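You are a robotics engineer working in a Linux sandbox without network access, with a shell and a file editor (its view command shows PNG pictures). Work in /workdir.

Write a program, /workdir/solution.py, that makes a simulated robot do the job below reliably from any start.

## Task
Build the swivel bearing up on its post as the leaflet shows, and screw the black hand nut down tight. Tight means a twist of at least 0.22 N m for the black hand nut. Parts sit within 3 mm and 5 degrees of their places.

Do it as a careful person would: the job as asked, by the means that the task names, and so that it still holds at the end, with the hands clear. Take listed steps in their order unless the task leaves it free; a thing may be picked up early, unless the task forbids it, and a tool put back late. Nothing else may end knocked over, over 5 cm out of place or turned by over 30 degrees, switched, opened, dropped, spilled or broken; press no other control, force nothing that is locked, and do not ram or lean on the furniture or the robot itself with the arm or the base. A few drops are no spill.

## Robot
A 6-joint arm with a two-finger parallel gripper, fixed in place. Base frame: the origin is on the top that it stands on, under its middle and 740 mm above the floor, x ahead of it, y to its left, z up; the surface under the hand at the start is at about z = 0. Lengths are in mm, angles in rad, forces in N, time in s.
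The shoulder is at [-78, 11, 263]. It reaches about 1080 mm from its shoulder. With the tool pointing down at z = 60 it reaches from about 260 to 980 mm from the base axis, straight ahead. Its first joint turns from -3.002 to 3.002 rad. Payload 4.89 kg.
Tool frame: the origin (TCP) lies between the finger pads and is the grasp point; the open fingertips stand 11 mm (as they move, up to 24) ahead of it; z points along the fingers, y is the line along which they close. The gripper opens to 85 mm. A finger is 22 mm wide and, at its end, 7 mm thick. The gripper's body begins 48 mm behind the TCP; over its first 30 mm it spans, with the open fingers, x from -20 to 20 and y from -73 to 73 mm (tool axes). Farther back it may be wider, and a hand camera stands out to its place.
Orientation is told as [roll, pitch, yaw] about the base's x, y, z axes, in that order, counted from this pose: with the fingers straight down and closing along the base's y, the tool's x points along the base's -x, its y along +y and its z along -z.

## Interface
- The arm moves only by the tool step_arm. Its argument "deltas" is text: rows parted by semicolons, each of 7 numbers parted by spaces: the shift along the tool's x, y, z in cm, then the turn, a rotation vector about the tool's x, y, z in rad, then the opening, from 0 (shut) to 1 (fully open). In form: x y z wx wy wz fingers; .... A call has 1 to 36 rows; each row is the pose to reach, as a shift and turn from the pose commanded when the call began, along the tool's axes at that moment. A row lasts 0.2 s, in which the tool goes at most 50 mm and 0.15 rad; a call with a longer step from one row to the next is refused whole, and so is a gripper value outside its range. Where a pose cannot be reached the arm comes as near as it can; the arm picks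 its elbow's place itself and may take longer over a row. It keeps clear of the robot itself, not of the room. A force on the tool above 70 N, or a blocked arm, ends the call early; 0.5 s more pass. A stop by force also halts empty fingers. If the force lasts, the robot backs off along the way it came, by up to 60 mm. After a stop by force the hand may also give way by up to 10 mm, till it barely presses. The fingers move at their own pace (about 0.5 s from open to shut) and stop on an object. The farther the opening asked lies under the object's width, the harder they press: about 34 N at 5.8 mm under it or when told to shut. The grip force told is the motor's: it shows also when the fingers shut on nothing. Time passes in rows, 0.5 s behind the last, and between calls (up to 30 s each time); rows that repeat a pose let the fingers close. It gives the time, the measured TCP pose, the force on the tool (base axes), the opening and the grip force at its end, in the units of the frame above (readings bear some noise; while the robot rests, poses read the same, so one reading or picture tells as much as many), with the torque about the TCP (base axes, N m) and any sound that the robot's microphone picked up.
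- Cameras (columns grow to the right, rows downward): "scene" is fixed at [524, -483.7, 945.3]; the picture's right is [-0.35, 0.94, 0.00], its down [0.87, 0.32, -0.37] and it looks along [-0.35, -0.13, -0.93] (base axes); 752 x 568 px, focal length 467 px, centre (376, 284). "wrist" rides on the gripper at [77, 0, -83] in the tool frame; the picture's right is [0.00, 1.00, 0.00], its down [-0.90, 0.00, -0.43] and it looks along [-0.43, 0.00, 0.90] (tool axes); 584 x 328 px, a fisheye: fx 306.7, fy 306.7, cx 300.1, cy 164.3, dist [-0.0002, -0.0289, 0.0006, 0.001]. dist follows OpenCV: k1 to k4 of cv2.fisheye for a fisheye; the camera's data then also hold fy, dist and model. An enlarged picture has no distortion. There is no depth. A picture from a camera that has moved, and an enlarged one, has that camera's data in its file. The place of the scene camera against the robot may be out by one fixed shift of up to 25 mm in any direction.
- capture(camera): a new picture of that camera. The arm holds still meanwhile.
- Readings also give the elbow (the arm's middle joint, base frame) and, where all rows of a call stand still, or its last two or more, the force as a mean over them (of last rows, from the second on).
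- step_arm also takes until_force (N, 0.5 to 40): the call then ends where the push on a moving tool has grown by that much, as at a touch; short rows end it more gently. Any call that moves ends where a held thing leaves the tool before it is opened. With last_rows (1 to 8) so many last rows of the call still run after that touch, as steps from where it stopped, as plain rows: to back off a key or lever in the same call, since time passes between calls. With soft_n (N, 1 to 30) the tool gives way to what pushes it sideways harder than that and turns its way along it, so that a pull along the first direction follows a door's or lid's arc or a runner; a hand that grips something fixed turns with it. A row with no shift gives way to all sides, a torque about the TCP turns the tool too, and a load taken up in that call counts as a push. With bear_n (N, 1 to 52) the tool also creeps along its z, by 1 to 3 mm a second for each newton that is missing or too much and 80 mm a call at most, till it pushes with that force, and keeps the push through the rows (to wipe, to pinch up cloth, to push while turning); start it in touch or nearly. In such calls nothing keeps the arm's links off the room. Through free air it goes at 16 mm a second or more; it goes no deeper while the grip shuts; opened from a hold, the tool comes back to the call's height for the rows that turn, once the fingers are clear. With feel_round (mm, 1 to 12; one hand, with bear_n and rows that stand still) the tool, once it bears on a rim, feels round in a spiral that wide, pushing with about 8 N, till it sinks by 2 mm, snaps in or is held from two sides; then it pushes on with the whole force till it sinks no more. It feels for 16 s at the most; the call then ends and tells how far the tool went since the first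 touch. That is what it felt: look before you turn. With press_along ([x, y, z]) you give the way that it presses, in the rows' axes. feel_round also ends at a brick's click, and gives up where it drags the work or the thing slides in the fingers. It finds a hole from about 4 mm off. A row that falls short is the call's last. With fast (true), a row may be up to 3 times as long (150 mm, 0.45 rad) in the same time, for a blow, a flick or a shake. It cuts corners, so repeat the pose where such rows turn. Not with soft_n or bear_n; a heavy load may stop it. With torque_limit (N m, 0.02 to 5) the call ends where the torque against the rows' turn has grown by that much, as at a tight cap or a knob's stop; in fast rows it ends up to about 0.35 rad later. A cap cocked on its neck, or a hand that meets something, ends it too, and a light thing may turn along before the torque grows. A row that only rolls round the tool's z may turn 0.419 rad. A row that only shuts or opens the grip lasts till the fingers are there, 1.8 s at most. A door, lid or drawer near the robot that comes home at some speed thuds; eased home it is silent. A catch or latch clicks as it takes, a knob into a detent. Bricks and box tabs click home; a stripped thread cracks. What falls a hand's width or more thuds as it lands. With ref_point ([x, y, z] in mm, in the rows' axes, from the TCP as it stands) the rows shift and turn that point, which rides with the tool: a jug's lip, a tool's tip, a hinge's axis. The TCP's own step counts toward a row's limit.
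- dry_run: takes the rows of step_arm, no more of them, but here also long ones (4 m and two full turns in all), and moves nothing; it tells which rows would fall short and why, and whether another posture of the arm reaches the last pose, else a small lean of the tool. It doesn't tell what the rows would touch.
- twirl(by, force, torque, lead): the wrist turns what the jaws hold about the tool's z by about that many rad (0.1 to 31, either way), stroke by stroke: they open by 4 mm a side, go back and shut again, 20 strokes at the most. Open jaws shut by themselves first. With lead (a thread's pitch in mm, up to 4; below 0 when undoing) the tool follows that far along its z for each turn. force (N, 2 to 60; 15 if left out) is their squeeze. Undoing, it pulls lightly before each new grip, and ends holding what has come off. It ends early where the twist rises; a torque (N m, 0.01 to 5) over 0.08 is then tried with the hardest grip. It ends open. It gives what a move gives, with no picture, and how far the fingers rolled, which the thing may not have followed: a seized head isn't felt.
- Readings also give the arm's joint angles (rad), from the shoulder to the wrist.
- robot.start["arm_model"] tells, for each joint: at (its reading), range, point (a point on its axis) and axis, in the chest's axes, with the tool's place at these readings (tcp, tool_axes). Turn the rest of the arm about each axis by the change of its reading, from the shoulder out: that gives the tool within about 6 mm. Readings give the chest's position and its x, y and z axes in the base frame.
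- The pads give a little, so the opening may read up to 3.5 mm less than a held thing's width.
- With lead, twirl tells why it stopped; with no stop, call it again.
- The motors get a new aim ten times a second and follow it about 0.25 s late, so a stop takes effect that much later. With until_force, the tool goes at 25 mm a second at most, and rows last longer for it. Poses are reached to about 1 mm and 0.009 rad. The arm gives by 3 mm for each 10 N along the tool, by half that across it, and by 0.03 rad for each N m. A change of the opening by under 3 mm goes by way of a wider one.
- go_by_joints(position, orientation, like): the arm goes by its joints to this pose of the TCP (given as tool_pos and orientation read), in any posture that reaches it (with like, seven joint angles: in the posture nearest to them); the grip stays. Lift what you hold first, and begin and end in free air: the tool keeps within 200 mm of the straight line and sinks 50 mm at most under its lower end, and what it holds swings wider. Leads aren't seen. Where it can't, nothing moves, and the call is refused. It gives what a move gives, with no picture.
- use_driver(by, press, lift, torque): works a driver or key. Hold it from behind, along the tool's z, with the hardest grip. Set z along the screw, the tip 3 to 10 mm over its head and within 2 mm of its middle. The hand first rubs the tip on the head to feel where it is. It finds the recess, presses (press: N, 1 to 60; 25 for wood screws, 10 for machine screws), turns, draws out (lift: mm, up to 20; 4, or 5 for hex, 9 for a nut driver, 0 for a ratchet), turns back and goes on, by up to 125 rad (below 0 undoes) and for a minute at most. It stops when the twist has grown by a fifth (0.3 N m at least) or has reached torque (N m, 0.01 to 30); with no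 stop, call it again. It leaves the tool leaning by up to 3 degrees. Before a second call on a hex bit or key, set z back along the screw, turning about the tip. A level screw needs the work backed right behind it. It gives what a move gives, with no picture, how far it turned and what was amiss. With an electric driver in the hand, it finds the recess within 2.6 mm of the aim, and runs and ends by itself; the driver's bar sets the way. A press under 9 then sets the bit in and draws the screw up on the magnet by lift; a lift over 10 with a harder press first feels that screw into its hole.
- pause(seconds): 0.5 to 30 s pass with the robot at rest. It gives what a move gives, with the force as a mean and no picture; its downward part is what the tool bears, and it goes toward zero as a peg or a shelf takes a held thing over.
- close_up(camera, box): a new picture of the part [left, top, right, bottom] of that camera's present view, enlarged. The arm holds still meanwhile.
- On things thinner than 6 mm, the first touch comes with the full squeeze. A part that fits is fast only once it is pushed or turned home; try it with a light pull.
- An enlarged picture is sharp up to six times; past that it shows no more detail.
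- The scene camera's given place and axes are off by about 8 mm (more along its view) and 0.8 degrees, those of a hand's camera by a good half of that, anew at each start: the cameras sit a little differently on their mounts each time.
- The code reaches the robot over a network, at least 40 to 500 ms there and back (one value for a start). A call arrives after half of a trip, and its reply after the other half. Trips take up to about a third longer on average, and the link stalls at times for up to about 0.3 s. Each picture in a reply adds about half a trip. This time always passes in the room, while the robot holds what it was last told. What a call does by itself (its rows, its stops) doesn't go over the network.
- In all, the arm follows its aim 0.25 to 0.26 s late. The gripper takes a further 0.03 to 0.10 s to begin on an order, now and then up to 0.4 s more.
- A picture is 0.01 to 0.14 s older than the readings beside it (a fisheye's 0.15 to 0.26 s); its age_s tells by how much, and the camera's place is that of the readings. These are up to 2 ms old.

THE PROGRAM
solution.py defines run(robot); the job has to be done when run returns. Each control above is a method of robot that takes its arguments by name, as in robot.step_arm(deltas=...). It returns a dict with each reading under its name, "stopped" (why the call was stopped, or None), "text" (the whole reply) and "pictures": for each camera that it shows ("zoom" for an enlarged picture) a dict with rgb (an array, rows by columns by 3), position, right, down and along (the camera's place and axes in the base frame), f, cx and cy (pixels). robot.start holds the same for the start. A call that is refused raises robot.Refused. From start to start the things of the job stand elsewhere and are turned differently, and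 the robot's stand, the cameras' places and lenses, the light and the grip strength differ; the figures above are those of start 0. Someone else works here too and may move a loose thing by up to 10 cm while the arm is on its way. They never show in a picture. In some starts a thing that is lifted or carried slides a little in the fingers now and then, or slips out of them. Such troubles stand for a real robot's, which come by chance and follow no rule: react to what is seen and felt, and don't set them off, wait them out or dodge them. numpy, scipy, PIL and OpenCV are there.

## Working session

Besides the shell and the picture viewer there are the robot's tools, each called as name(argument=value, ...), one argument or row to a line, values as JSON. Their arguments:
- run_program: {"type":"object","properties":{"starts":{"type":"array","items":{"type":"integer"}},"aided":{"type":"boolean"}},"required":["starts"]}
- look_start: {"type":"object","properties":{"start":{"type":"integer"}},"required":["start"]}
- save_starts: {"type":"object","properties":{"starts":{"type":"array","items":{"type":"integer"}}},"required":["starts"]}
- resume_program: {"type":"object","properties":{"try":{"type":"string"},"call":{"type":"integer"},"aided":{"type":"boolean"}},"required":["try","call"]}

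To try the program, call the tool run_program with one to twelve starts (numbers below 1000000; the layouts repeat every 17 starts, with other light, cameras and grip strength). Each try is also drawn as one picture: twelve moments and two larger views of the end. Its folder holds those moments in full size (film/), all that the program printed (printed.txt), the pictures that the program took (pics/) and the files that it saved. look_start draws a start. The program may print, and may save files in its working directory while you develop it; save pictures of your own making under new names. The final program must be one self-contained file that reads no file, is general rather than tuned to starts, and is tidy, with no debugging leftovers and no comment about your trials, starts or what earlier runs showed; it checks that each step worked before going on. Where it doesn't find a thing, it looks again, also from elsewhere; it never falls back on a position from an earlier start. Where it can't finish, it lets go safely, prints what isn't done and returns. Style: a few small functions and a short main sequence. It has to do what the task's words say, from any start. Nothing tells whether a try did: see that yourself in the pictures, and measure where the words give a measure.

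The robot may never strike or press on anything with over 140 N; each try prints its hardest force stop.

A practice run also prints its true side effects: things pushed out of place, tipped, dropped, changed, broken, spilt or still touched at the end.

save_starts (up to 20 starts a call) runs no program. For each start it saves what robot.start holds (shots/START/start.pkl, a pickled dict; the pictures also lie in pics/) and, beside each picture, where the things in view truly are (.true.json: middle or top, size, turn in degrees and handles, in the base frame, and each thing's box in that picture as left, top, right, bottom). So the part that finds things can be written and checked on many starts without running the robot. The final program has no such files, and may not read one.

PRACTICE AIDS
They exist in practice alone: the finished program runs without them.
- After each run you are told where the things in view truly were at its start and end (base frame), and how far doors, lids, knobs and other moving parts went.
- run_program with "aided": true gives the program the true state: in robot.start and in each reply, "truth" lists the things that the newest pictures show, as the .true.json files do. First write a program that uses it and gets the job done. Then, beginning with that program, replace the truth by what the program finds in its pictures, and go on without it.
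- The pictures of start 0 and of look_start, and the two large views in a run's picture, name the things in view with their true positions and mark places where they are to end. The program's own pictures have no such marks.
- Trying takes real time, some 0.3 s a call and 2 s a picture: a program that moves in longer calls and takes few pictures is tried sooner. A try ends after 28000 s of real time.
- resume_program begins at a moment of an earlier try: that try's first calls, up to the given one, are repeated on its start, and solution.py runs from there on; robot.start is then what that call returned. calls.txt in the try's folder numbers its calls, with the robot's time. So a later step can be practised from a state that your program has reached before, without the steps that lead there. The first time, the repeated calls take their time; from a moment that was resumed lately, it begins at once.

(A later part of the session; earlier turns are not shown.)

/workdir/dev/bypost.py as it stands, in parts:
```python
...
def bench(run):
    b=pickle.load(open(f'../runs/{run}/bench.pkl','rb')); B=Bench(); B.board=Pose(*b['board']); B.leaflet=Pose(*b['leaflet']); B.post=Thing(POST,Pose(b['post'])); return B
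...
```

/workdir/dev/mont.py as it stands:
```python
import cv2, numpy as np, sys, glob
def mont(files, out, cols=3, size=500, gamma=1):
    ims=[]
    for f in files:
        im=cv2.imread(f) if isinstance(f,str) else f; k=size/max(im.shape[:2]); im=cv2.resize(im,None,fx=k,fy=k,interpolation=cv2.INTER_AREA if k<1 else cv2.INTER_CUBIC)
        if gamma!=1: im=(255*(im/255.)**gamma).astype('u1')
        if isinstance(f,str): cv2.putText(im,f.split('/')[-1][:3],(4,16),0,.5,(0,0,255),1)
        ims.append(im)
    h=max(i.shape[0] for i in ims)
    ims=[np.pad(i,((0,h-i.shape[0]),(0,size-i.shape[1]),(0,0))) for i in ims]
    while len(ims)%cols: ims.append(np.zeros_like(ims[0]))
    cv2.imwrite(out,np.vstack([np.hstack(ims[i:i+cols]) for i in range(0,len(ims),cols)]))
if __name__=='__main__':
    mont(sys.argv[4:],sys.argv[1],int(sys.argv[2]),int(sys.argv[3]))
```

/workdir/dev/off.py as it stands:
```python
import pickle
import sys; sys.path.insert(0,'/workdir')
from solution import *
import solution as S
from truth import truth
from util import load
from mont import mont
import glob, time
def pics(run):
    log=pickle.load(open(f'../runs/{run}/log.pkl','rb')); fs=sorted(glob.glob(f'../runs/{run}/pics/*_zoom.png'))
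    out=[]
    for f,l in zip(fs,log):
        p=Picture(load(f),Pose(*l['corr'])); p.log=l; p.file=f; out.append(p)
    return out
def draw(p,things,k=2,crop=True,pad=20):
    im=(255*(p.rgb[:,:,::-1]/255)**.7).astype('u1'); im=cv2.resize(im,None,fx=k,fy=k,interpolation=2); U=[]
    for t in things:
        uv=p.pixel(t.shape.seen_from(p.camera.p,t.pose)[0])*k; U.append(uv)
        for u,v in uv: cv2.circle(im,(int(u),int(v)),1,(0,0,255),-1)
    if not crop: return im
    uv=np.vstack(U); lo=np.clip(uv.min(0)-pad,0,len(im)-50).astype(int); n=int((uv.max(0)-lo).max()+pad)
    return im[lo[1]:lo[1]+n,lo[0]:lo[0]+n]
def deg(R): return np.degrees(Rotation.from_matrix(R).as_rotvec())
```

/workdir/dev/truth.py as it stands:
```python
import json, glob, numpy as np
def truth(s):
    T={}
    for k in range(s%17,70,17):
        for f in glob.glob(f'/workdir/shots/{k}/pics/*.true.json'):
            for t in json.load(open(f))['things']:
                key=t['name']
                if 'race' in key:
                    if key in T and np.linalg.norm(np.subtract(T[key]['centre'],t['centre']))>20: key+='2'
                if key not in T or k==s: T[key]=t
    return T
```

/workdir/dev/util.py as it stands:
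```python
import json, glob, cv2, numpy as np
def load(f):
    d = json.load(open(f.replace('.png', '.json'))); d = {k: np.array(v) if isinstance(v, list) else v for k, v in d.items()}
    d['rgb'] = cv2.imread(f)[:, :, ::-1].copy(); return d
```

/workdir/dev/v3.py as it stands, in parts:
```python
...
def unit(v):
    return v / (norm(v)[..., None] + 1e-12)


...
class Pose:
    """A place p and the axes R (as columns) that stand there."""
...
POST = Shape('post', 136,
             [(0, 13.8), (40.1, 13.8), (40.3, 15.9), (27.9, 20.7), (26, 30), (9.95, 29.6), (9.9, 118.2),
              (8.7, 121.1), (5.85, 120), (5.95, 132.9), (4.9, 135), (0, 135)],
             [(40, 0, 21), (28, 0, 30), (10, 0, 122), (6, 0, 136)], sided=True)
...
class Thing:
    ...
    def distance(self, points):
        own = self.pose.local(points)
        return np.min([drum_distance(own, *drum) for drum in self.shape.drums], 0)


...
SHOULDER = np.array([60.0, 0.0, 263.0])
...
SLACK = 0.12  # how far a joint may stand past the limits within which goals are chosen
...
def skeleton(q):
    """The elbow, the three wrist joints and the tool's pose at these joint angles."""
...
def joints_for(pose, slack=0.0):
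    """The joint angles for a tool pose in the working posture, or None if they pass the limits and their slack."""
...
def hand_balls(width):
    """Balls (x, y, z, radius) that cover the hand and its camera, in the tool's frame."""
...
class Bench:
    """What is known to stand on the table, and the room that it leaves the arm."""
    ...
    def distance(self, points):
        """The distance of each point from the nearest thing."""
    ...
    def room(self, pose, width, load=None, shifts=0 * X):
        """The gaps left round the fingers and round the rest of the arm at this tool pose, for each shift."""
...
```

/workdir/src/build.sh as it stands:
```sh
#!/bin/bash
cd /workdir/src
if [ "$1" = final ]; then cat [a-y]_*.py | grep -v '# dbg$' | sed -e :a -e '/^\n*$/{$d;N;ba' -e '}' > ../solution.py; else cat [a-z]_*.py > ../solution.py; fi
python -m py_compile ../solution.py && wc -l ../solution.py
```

View /workdir/dev/m.png

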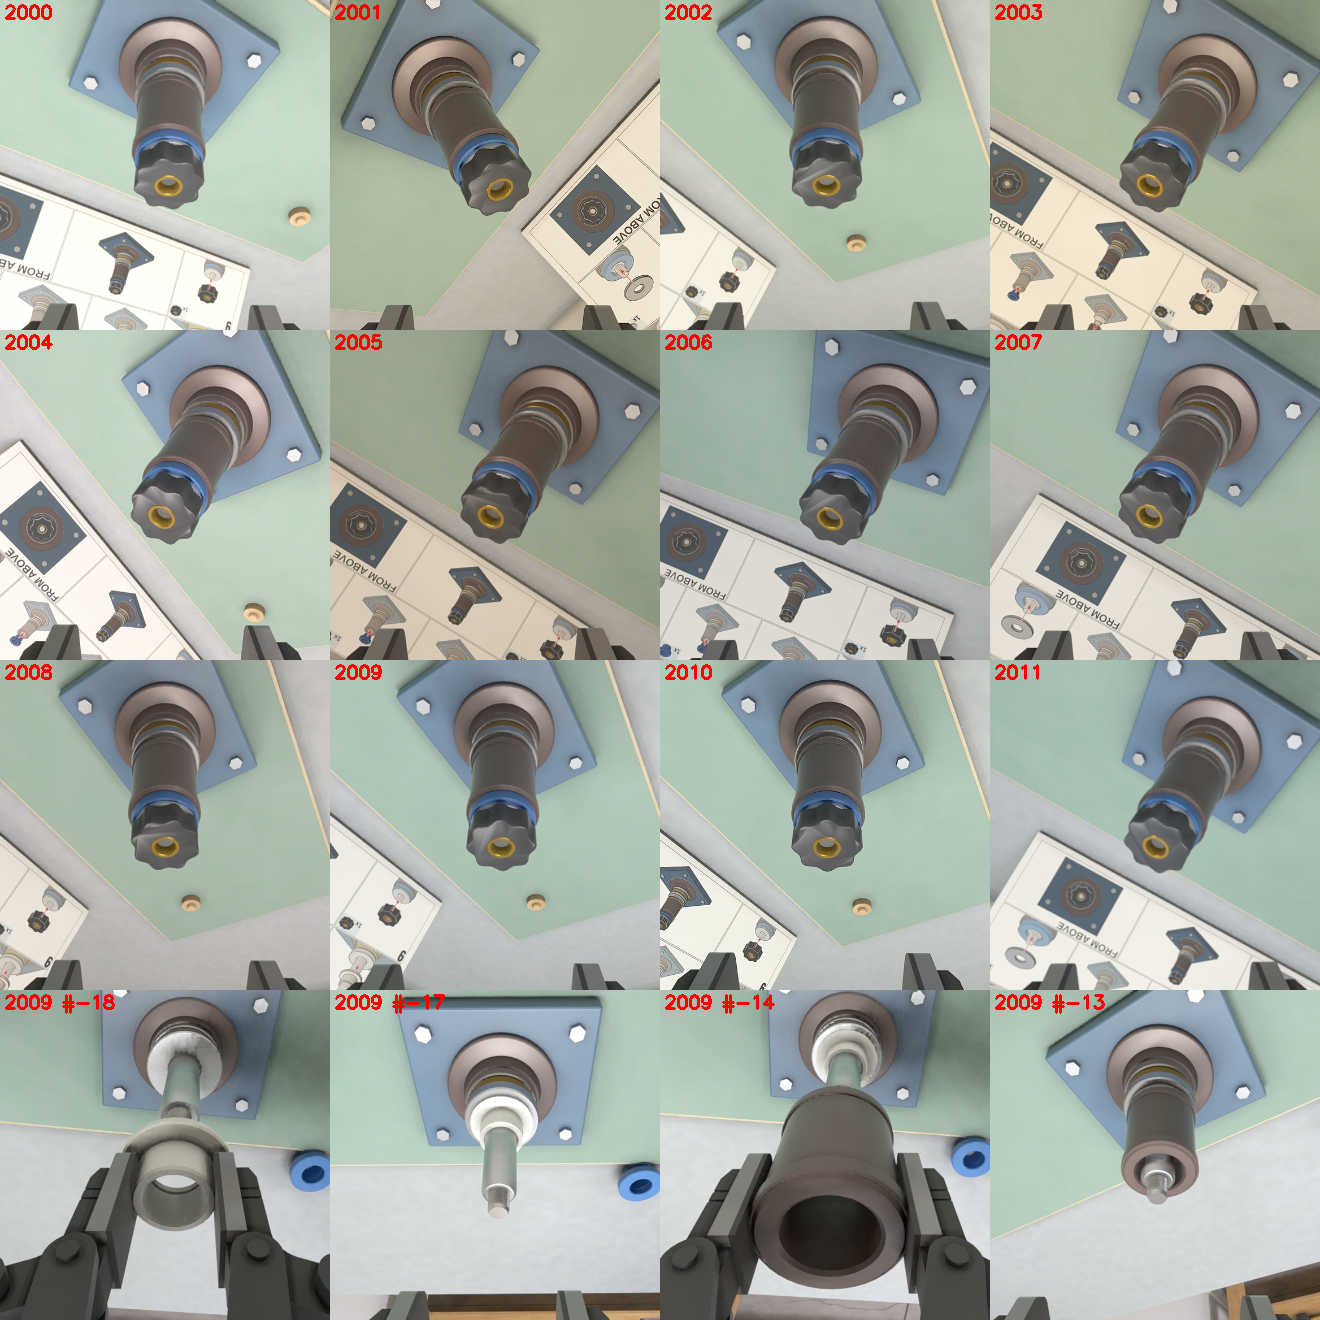

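run_program(
  starts=[2012,2013,2014,2015,2016,2017,2018,2019,2020,2021,2022,2023],
)

```text
start 2012: the program ran to its end; ended at 827 s after 246 calls; force stops 0; side effects: none; picture: runs/050_start2012/film.png
truly, at the start (base frame, mm): steel bearing race middle [416.0, -396.0, 15.0], turned -66.0 degrees; brass ball cage middle [184.0, -220.0, 16.0], turned -129.0 degrees; steel bearing race middle [599.0, -162.0, 12.0], turned 153.0 degrees; white lower bush middle [191.0, -146.0, 10.0], turned 173.0 degrees; brown swivel hub middle [731.0, -229.0, 21.0], turned -90.0 degrees; blue upper bush middle [294.0, -370.0, 23.0], turned -89.0 degrees; wide top washer middle [590.0, -345.0, 22.0], turned 0.0 degrees; black hand nut middle [185.0, -357.0, 19.0], turned 87.0 degrees
truly, at the end (base frame, mm): steel bearing race middle [370.0, -260.0, 45.0], turned -57.0 degrees; brass ball cage middle [370.0, -260.0, 53.0], turned -100.0 degrees; steel bearing race middle [370.0, -260.0, 62.0], turned 115.0 degrees; white lower bush middle [370.0, -260.0, 76.0], turned -169.0 degrees; brown swivel hub middle [370.0, -261.0, 98.0], turned -91.0 degrees; blue upper bush middle [370.0, -260.0, 122.0], turned -71.0 degrees; wide top washer middle [370.0, -260.0, 135.0], turned -11.0 degrees; black hand nut middle [370.0, -260.0, 145.0], turned 99.0 degrees; swivel post middle [370.0, -260.0, 79.0], turned -180.0 degrees; swivel job board middle [370.0, -295.0, 13.0], turned 180.0 degrees; swivel leaflet middle [347.0, -561.0, 133.0], turned 179.0 degrees
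The black hand nut was not gripped; looking again.
The nut stopped at a twist of 0.60 N m.
The bearing is built and the nut is tight.

start 2013: the program ran to its end; ended at 748 s after 255 calls; force stops 0; side effects: none; picture: runs/050_start2013/film.png
truly, at the start (base frame, mm): steel bearing race middle [415.0, 16.0, 4.0], turned 46.0 degrees; brass ball cage middle [245.0, -18.0, 15.0], turned 173.0 degrees; steel bearing race middle [481.0, -244.0, 15.0], turned -160.0 degrees; white lower bush middle [264.0, -204.0, 21.0], turned -119.0 degrees; brown swivel hub middle [647.0, -110.0, 39.0], turned 155.0 degrees; blue upper bush middle [157.0, -239.0, 23.0], turned -145.0 degrees; wide top washer middle [640.0, -195.0, 22.0], turned 0.0 degrees; black hand nut middle [375.0, -209.0, 19.0], turned -165.0 degrees
truly, at the end (base frame, mm): steel bearing race middle [420.0, -110.0, 62.0], turned 31.0 degrees; brass ball cage middle [420.0, -110.0, 53.0], turned 116.0 degrees; steel bearing race middle [420.0, -110.0, 45.0], turned -154.0 degrees; white lower bush middle [420.0, -110.0, 76.0], turned -105.0 degrees; brown swivel hub middle [420.0, -110.0, 98.0], turned 132.0 degrees; blue upper bush middle [420.0, -110.0, 122.0], turned -84.0 degrees; wide top washer middle [420.0, -110.0, 135.0], turned -3.0 degrees; black hand nut middle [420.0, -110.0, 145.0], turned -133.0 degrees; swivel post middle [420.0, -110.0, 79.0], turned 180.0 degrees; swivel job board middle [420.0, -145.0, 13.0], turned 180.0 degrees; swivel leaflet middle [489.0, -399.0, 133.0], turned -178.0 degrees
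The white lower bush was not gripped; looking again.
The nut stopped at a twist of 0.55 N m.
The bearing is built and the nut is tight.

start 2014: the program ran to its end; ended at 746 s after 237 calls; force stops 0; side effects: none; picture: runs/050_start2014/film.png
truly, at the start (base frame, mm): steel bearing race middle [551.0, 23.0, 4.0], turned 120.0 degrees; brass ball cage middle [326.0, -103.0, 16.0], turned -22.0 degrees; steel bearing race middle [755.0, -194.0, 15.0], turned -112.0 degrees; white lower bush middle [489.0, -62.0, 18.0], turned 103.0 degrees; brown swivel hub middle [523.0, -271.0, 39.0], turned -69.0 degrees; blue upper bush middle [402.0, -310.0, 23.0], turned 143.0 degrees; wide top washer middle [690.0, -245.0, 22.0], turned 0.0 degrees; black hand nut middle [278.0, -259.0, 19.0], turned -61.0 degrees; swivel post middle [470.0, -160.0, 79.0], turned 180.0 degrees; swivel job board middle [470.0, -195.0, 13.0], turned 180.0 degrees
truly, at the end (base frame, mm): steel bearing race middle [470.0, -160.0, 62.0], turned 95.0 degrees; brass ball cage middle [471.0, -160.0, 53.0], turned -15.0 degrees; steel bearing race middle [470.0, -160.0, 45.0], turned -117.0 degrees; white lower bush middle [470.0, -160.0, 76.0], turned 64.0 degrees; brown swivel hub middle [471.0, -160.0, 98.0], turned -58.0 degrees; blue upper bush middle [471.0, -160.0, 122.0], turned 165.0 degrees; wide top washer middle [471.0, -160.0, 135.0], turned -10.0 degrees; black hand nut middle [470.0, -160.0, 145.0], turned -25.0 degrees; swivel post middle [470.0, -160.0, 79.0], turned -180.0 degrees; swivel job board middle [470.0, -195.0, 13.0], turned 180.0 degrees; swivel leaflet middle [406.0, -483.0, 133.0], turned -180.0 degrees
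The white lower bush was not gripped; looking again.
The nut stopped at a twist of 0.60 N m.
The bearing is built and the nut is tight.

start 2015: the program ran to its end; ended at 881 s after 273 calls; force stops 0; side effects: none; picture: runs/050_start2015/film.png
truly, at the start (base frame, mm): steel bearing race middle [697.0, -103.0, 15.0], turned 129.0 degrees; brass ball cage middle [386.0, -220.0, 16.0], turned 91.0 degrees; steel bearing race middle [582.0, -13.0, 13.0], turned -87.0 degrees; white lower bush middle [426.0, -12.0, 18.0], turned 103.0 degrees; brown swivel hub middle [713.0, -183.0, 39.0], turned -53.0 degrees; blue upper bush middle [251.0, -143.0, 23.0], turned -68.0 degrees; wide top washer middle [640.0, -195.0, 22.0], turned 0.0 degrees; black hand nut middle [483.0, -212.0, 19.0], turned 3.0 degrees; swivel post middle [420.0, -110.0, 79.0], turned 180.0 degrees; swivel job board middle [420.0, -145.0, 13.0], turned 180.0 degrees
truly, at the end (base frame, mm): steel bearing race middle [420.0, -110.0, 62.0], turned 112.0 degrees; brass ball cage middle [420.0, -110.0, 53.0], turned 109.0 degrees; steel bearing race middle [420.0, -110.0, 45.0], turned -115.0 degrees; white lower bush middle [420.0, -110.0, 76.0], turned 60.0 degrees; brown swivel hub middle [420.0, -110.0, 98.0], turned -141.0 degrees; blue upper bush middle [420.0, -110.0, 122.0], turned -41.0 degrees; wide top washer middle [419.0, -110.0, 135.0], turned -145.0 degrees; black hand nut middle [420.0, -110.0, 145.0], turned -9.0 degrees; swivel post middle [420.0, -110.0, 79.0], turned 180.0 degrees; swivel job board middle [420.0, -145.0, 13.0], turned 180.0 degrees; swivel leaflet middle [348.0, -406.0, 133.0], turned -179.0 degrees
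The white lower bush was not gripped; looking again.
The brown hub slipped from the fingers.
The washer slipped from the fingers.
The nut stopped at a twist of 0.60 N m.
The bearing is built and the nut is tight.

start 2016: the program ran to its end; ended at 726 s after 225 calls; force stops 0; side effects: none; picture: runs/050_start2016/film.png
truly, at the start (base frame, mm): steel bearing race middle [688.0, -61.0, 4.0], turned -170.0 degrees; brass ball cage middle [271.0, -11.0, 5.0], turned 24.0 degrees; steel bearing race middle [717.0, -356.0, 15.0], turned 139.0 degrees; white lower bush middle [390.0, -311.0, 21.0], turned -70.0 degrees; brown swivel hub middle [572.0, -266.0, 39.0], turned -89.0 degrees; blue upper bush middle [220.0, -369.0, 23.0], turned 173.0 degrees; wide top washer middle [640.0, -295.0, 22.0], turned 0.0 degrees; black hand nut middle [299.0, -275.0, 19.0], turned 158.0 degrees; swivel leaflet middle [355.0, -528.0, 133.0], turned 179.0 degrees; swivel post middle [420.0, -210.0, 79.0], turned 180.0 degrees; swivel job board middle [420.0, -245.0, 13.0], turned 180.0 degrees
truly, at the end (base frame, mm): steel bearing race middle [420.0, -210.0, 62.0], turned 164.0 degrees; brass ball cage middle [420.0, -210.0, 53.0], turned 15.0 degrees; steel bearing race middle [420.0, -210.0, 45.0], turned 135.0 degrees; brown swivel hub middle [420.0, -210.0, 98.0], turned -98.0 degrees; blue upper bush middle [420.0, -210.0, 122.0], turned -148.0 degrees; wide top washer middle [420.0, -210.0, 135.0], turned -12.0 degrees; black hand nut middle [420.0, -210.0, 145.0], turned 161.0 degrees; swivel post middle [420.0, -210.0, 79.0], turned 180.0 degrees; swivel job board middle [420.0, -245.0, 13.0], turned -180.0 degrees; swivel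 leaflet middle [355.0, -528.0, 133.0], turned 179.0 degrees
The nut stopped at a twist of 0.60 N m.
The bearing is built and the nut is tight.

start 2017: the program ran to its end; ended at 939 s after 322 calls; force stops 0; side effects: none; picture: runs/050_start2017/film.png
truly, at the start (base frame, mm): steel bearing race middle [543.0, -255.0, 15.0], turned 86.0 degrees; brass ball cage middle [134.0, -268.0, 16.0], turned 53.0 degrees; steel bearing race middle [547.0, -174.0, 15.0], turned 113.0 degrees; white lower bush middle [411.0, -235.0, 21.0], turned 154.0 degrees; brown swivel hub middle [626.0, 8.0, 28.0], turned 30.0 degrees; blue upper bush middle [341.0, 13.0, 12.0], turned -26.0 degrees; wide top washer middle [640.0, -195.0, 22.0], turned 0.0 degrees; black hand nut middle [304.0, -275.0, 17.0], turned -87.0 degrees; swivel leaflet middle [460.0, -414.0, 133.0], turned 179.0 degrees; swivel job board middle [420.0, -145.0, 13.0], turned 180.0 degrees; swivel post middle [420.0, -110.0, 79.0], turned 180.0 degrees
truly, at the end (base frame, mm): steel bearing race middle [420.0, -110.0, 45.0], turned 91.0 degrees; brass ball cage middle [420.0, -110.0, 53.0], turned 115.0 degrees; steel bearing race middle [420.0, -110.0, 62.0], turned 136.0 degrees; white lower bush middle [420.0, -110.0, 76.0], turned 173.0 degrees; brown swivel hub middle [420.0, -110.0, 98.0], turned -3.0 degrees; blue upper bush middle [420.0, -110.0, 122.0], turned -39.0 degrees; wide top washer middle [420.0, -110.0, 135.0], turned -6.0 degrees; black hand nut middle [420.0, -110.0, 145.0], turned -53.0 degrees; swivel post middle [420.0, -110.0, 79.0], turned 180.0 degrees; swivel job board middle [420.0, -145.0, 13.0], turned 180.0 degrees; swivel leaflet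 middle [460.0, -414.0, 133.0], turned 179.0 degrees
Setting the washer down for a better grip.
The black hand nut was not gripped; looking again.
Setting the black hand nut down for a better grip.
The nut stopped at a twist of 0.57 N m.
The bearing is built and the nut is tight.

start 2018: the program ran to its end; ended at 711 s after 226 calls; force stops 0; side effects: none; picture: runs/050_start2018/film.png
truly, at the start (base frame, mm): steel bearing race middle [782.0, -242.0, 11.0], turned -95.0 degrees; brass ball cage middle [453.0, -307.0, 16.0], turned -8.0 degrees; steel bearing race middle [641.0, -121.0, 15.0], turned 148.0 degrees; white lower bush middle [162.0, -330.0, 18.0], turned -15.0 degrees; brown swivel hub middle [349.0, -362.0, 39.0], turned -162.0 degrees; blue upper bush middle [254.0, -365.0, 23.0], turned 52.0 degrees; wide top washer middle [690.0, -295.0, 22.0], turned 0.0 degrees; black hand nut middle [333.0, -276.0, 19.0], turned -4.0 degrees; swivel post middle [470.0, -210.0, 79.0], turned -180.0 degrees; swivel job board middle [470.0, -245.0, 13.0], turned -180.0 degrees; swivel leaflet middle [556.0, -515.0, 133.0], turned 177.0 degrees
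truly, at the end (base frame, mm): steel bearing race middle [470.0, -210.0, 45.0], turned -110.0 degrees; brass ball cage middle [470.0, -209.0, 53.0], turned -5.0 degrees; steel bearing race middle [470.0, -210.0, 62.0], turned 125.0 degrees; white lower bush middle [470.0, -210.0, 76.0], turned 74.0 degrees; brown swivel hub middle [470.0, -210.0, 98.0], turned -145.0 degrees; blue upper bush middle [470.0, -210.0, 122.0], turned 90.0 degrees; wide top washer middle [471.0, -210.0, 135.0], turned -3.0 degrees; black hand nut middle [470.0, -210.0, 145.0], turned 14.0 degrees; swivel post middle [470.0, -210.0, 79.0], turned -180.0 degrees; swivel job board middle [470.0, -245.0, 13.0], turned 180.0 degrees; swivel leaflet middle [556.0, -515.0, 133.0], turned 177.0 degrees
The nut stopped at a twist of 0.60 N m.
The bearing is built and the nut is tight.

start 2019: the program ran to its end; ended at 878 s after 274 calls; force stops 0; side effects: none; picture: runs/050_start2019/film.png
truly, at the start (base frame, mm): steel bearing race middle [741.0, -64.0, 13.0], turned -29.0 degrees; brass ball cage middle [332.0, -323.0, 15.0], turned 178.0 degrees; steel bearing race middle [577.0, 6.0, 4.0], turned 137.0 degrees; white lower bush middle [332.0, -63.0, 19.0], turned 52.0 degrees; brown swivel hub middle [491.0, -36.0, 28.0], turned 156.0 degrees; blue upper bush middle [212.0, -313.0, 23.0], turned 131.0 degrees; wide top washer middle [690.0, -245.0, 22.0], turned 0.0 degrees; black hand nut middle [466.0, -275.0, 19.0], turned -166.0 degrees; swivel post middle [470.0, -160.0, 79.0], turned 180.0 degrees; swivel job board middle [470.0, -195.0, 13.0], turned 180.0 degrees; swivel leaflet middle [492.0, -477.0, 133.0], turned -178.0 degrees
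truly, at the end (base frame, mm): steel bearing race middle [469.0, -160.0, 62.0], turned -80.0 degrees; brass ball cage middle [469.0, -160.0, 53.0], turned -156.0 degrees; steel bearing race middle [470.0, -160.0, 45.0], turned 100.0 degrees; white lower bush middle [469.0, -160.0, 76.0], turned 31.0 degrees; brown swivel hub middle [470.0, -160.0, 98.0], turned 133.0 degrees; blue upper bush middle [470.0, -160.0, 122.0], turned 176.0 degrees; wide top washer middle [470.0, -160.0, 135.0], turned -6.0 degrees; black hand nut middle [469.0, -160.0, 145.0], turned -165.0 degrees; swivel post middle [469.0, -160.0, 79.0], turned 179.0 degrees; swivel job board middle [470.0, -195.0, 13.0], turned 180.0 degrees; swivel leaflet middle [492.0, -477.0, 133.0], turned -178.0 degrees
The steel race was not gripped; looking again.
The steel race slipped from the fingers.
The nut stopped at a twist of 0.60 N m.
The bearing is built and the nut is tight.

start 2020: the program ran to its end; ended at 729 s after 237 calls; force stops 0; side effects: none; picture: runs/050_start2020/film.png
truly, at the start (base frame, mm): steel bearing race middle [744.0, -174.0, 15.0], turned -64.0 degrees; brass ball cage middle [307.0, -309.0, 16.0], turned 168.0 degrees; steel bearing race middle [695.0, -269.0, 15.0], turned 64.0 degrees; white lower bush middle [286.0, -161.0, 18.0], turned -16.0 degrees; brown swivel hub middle [422.0, -372.0, 39.0], turned 46.0 degrees; blue upper bush middle [639.0, -414.0, 23.0], turned -87.0 degrees; wide top washer middle [690.0, -345.0, 22.0], turned 0.0 degrees; black hand nut middle [218.0, -389.0, 19.0], turned -117.0 degrees; swivel post middle [470.0, -260.0, 79.0], turned -180.0 degrees; swivel job board middle [470.0, -295.0, 13.0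], turned -180.0 degrees
truly, at the end (base frame, mm): steel bearing race middle [470.0, -260.0, 62.0], turned -92.0 degrees; brass ball cage middle [470.0, -260.0, 53.0], turned -169.0 degrees; steel bearing race middle [470.0, -260.0, 45.0], turned 40.0 degrees; white lower bush middle [470.0, -260.0, 76.0], turned -125.0 degrees; brown swivel hub middle [470.0, -260.0, 98.0], turned 52.0 degrees; blue upper bush middle [470.0, -260.0, 122.0], turned -92.0 degrees; wide top washer middle [470.0, -260.0, 135.0], turned -11.0 degrees; black hand nut middle [470.0, -260.0, 145.0], turned -105.0 degrees; swivel post middle [470.0, -260.0, 79.0], turned -180.0 degrees; swivel job board middle [470.0, -295.0, 13.0], turned 180.0 degrees; swivel leaflet middle [444.0, -560.0, 133.0], turned 178.0 degrees
The brown hub was not gripped; looking again.
The nut stopped at a twist of 0.60 N m.
The bearing is built and the nut is tight.

start 2021: the program ran to its end; ended at 855 s after 251 calls; force stops 0; side effects: none; picture: runs/050_start2021/film.png
truly, at the start (base frame, mm): steel bearing race middle [756.0, -279.0, 15.0], turned -154.0 degrees; brass ball cage middle [168.0, -304.0, 15.0], turned -84.0 degrees; steel bearing race middle [685.0, -60.0, 12.0], turned 170.0 degrees; white lower bush middle [432.0, -49.0, 10.0], turned 47.0 degrees; brown swivel hub middle [758.0, -197.0, 39.0], turned -54.0 degrees; blue upper bush middle [505.0, -265.0, 23.0], turned 155.0 degrees; wide top washer middle [690.0, -245.0, 22.0], turned 0.0 degrees; black hand nut middle [333.0, -316.0, 19.0], turned 2.0 degrees
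truly, at the end (base frame, mm): steel bearing race middle [470.0, -160.0, 45.0], turned -164.0 degrees; brass ball cage middle [470.0, -160.0, 53.0], turned 0.0 degrees; steel bearing race middle [470.0, -160.0, 62.0], turned 136.0 degrees; white lower bush middle [470.0, -160.0, 76.0], turned 34.0 degrees; brown swivel hub middle [470.0, -160.0, 98.0], turned -56.0 degrees; blue upper bush middle [470.0, -160.0, 122.0], turned 168.0 degrees; wide top washer middle [470.0, -160.0, 135.0], turned -10.0 degrees; black hand nut middle [470.0, -160.0, 145.0], turned 27.0 degrees; swivel post middle [470.0, -160.0, 79.0], turned 180.0 degrees; swivel job board middle [470.0, -195.0, 13.0], turned 180.0 degrees; swivel leaflet middle [602.0, -475.0, 133.0], turned 178.0 degrees
The steel race was not gripped; looking again.
The nut stopped at a twist of 0.60 N m.
The bearing is built and the nut is tight.

start 2022: the program ran to its end; ended at 1186 s after 269 calls; force stops 0; side effects: none; picture: runs/050_start2022/film.png
truly, at the start (base frame, mm): steel bearing race middle [704.0, -268.0, 15.0], turned -137.0 degrees; brass ball cage middle [432.0, -93.0, 5.0], turned -97.0 degrees; steel bearing race middle [515.0, -370.0, 15.0], turned 83.0 degrees; white lower bush middle [423.0, -407.0, 21.0], turned -1.0 degrees; brown swivel hub middle [820.0, -468.0, 22.0], turned -177.0 degrees; blue upper bush middle [321.0, -361.0, 23.0], turned -111.0 degrees; wide top washer middle [690.0, -345.0, 22.0], turned 0.0 degrees; black hand nut middle [273.0, -295.0, 19.0], turned 106.0 degrees; swivel leaflet middle [458.0, -565.0, 133.0], turned 175.0 degrees; swivel post middle [470.0, -260.0, 79.0], turned -180.0 degrees; swivel job board middle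 [470.0, -295.0, 13.0], turned -180.0 degrees
truly, at the end (base frame, mm): steel bearing race middle [470.0, -260.0, 62.0], turned -143.0 degrees; brass ball cage middle [470.0, -260.0, 53.0], turned -112.0 degrees; steel bearing race middle [470.0, -259.0, 45.0], turned 85.0 degrees; white lower bush middle [469.0, -260.0, 76.0], turned 13.0 degrees; brown swivel hub middle [470.0, -260.0, 98.0], turned -129.0 degrees; blue upper bush middle [470.0, -260.0, 122.0], turned -91.0 degrees; wide top washer middle [470.0, -260.0, 135.0], turned -9.0 degrees; black hand nut middle [469.0, -259.0, 145.0], turned -114.0 degrees; swivel post middle [469.0, -259.0, 79.0], turned 179.0 degrees; swivel job board middle [470.0, -295.0, 13.0], turned 180.0 degrees; swivel leaflet middle [458.0, -565.0, 133.0], turned 175.0 degrees
Setting the black hand nut down for a better grip.
The nut stopped at a twist of 0.47 N m.
The bearing is built and the nut is tight.

start 2023: the program ran to its end; ended at 621 s after 168 calls; force stops 0; side effects: none; picture: runs/050_start2023/film.png
truly, at the start (base frame, mm): steel bearing race middle [95.0, -598.0, 15.0], turned 144.0 degrees; brass ball cage middle [285.0, -576.0, 16.0], turned 73.0 degrees; steel bearing race middle [389.0, -608.0, 11.0], turned 161.0 degrees; white lower bush middle [-136.0, -436.0, 21.0], turned 5.0 degrees; brown swivel hub middle [186.0, -857.0, 22.0], turned 135.0 degrees; blue upper bush middle [-70.0, -480.0, 23.0], turned -63.0 degrees; wide top washer middle [244.0, -732.0, 22.0], turned -45.0 degrees; black hand nut middle [35.0, -562.0, 19.0], turned 118.0 degrees; swivel leaflet middle [-128.0, -673.0, 133.0], turned 130.0 degrees; swivel post middle [149.0, -516.0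, 79.0], turned 135.0 degrees
truly, at the end (base frame, mm): steel bearing race middle [149.0, -516.0, 45.0], turned 157.0 degrees; brass ball cage middle [149.0, -516.0, 54.0], turned 55.0 degrees; steel bearing race middle [149.0, -516.0, 62.0], turned 141.0 degrees; white lower bush middle [-136.0, -436.0, 21.0], turned 6.0 degrees; brown swivel hub middle [186.0, -857.0, 22.0], turned 135.0 degrees; blue upper bush middle [-70.0, -480.0, 23.0], turned -63.0 degrees; wide top washer middle [244.0, -732.0, 22.0], turned -45.0 degrees; black hand nut middle [35.0, -562.0, 19.0], turned 118.0 degrees; swivel leaflet middle [-128.0, -673.0, 133.0], turned 130.0 degrees; swivel job board middle [124.0, -541.0, 13.0], turned 135.0 degrees; swivel post middle [149.0, -516.0, 79.0], turned 135.0 degrees
The brass ball cage slipped from the fingers.
The brass ball cage slipped from the fingers.
Setting the white lower bush down for a better grip.
Stopped: the white lower bush was not found. Not done: white lower bush, brown hub, blue upper bush, washer, black hand nut
```

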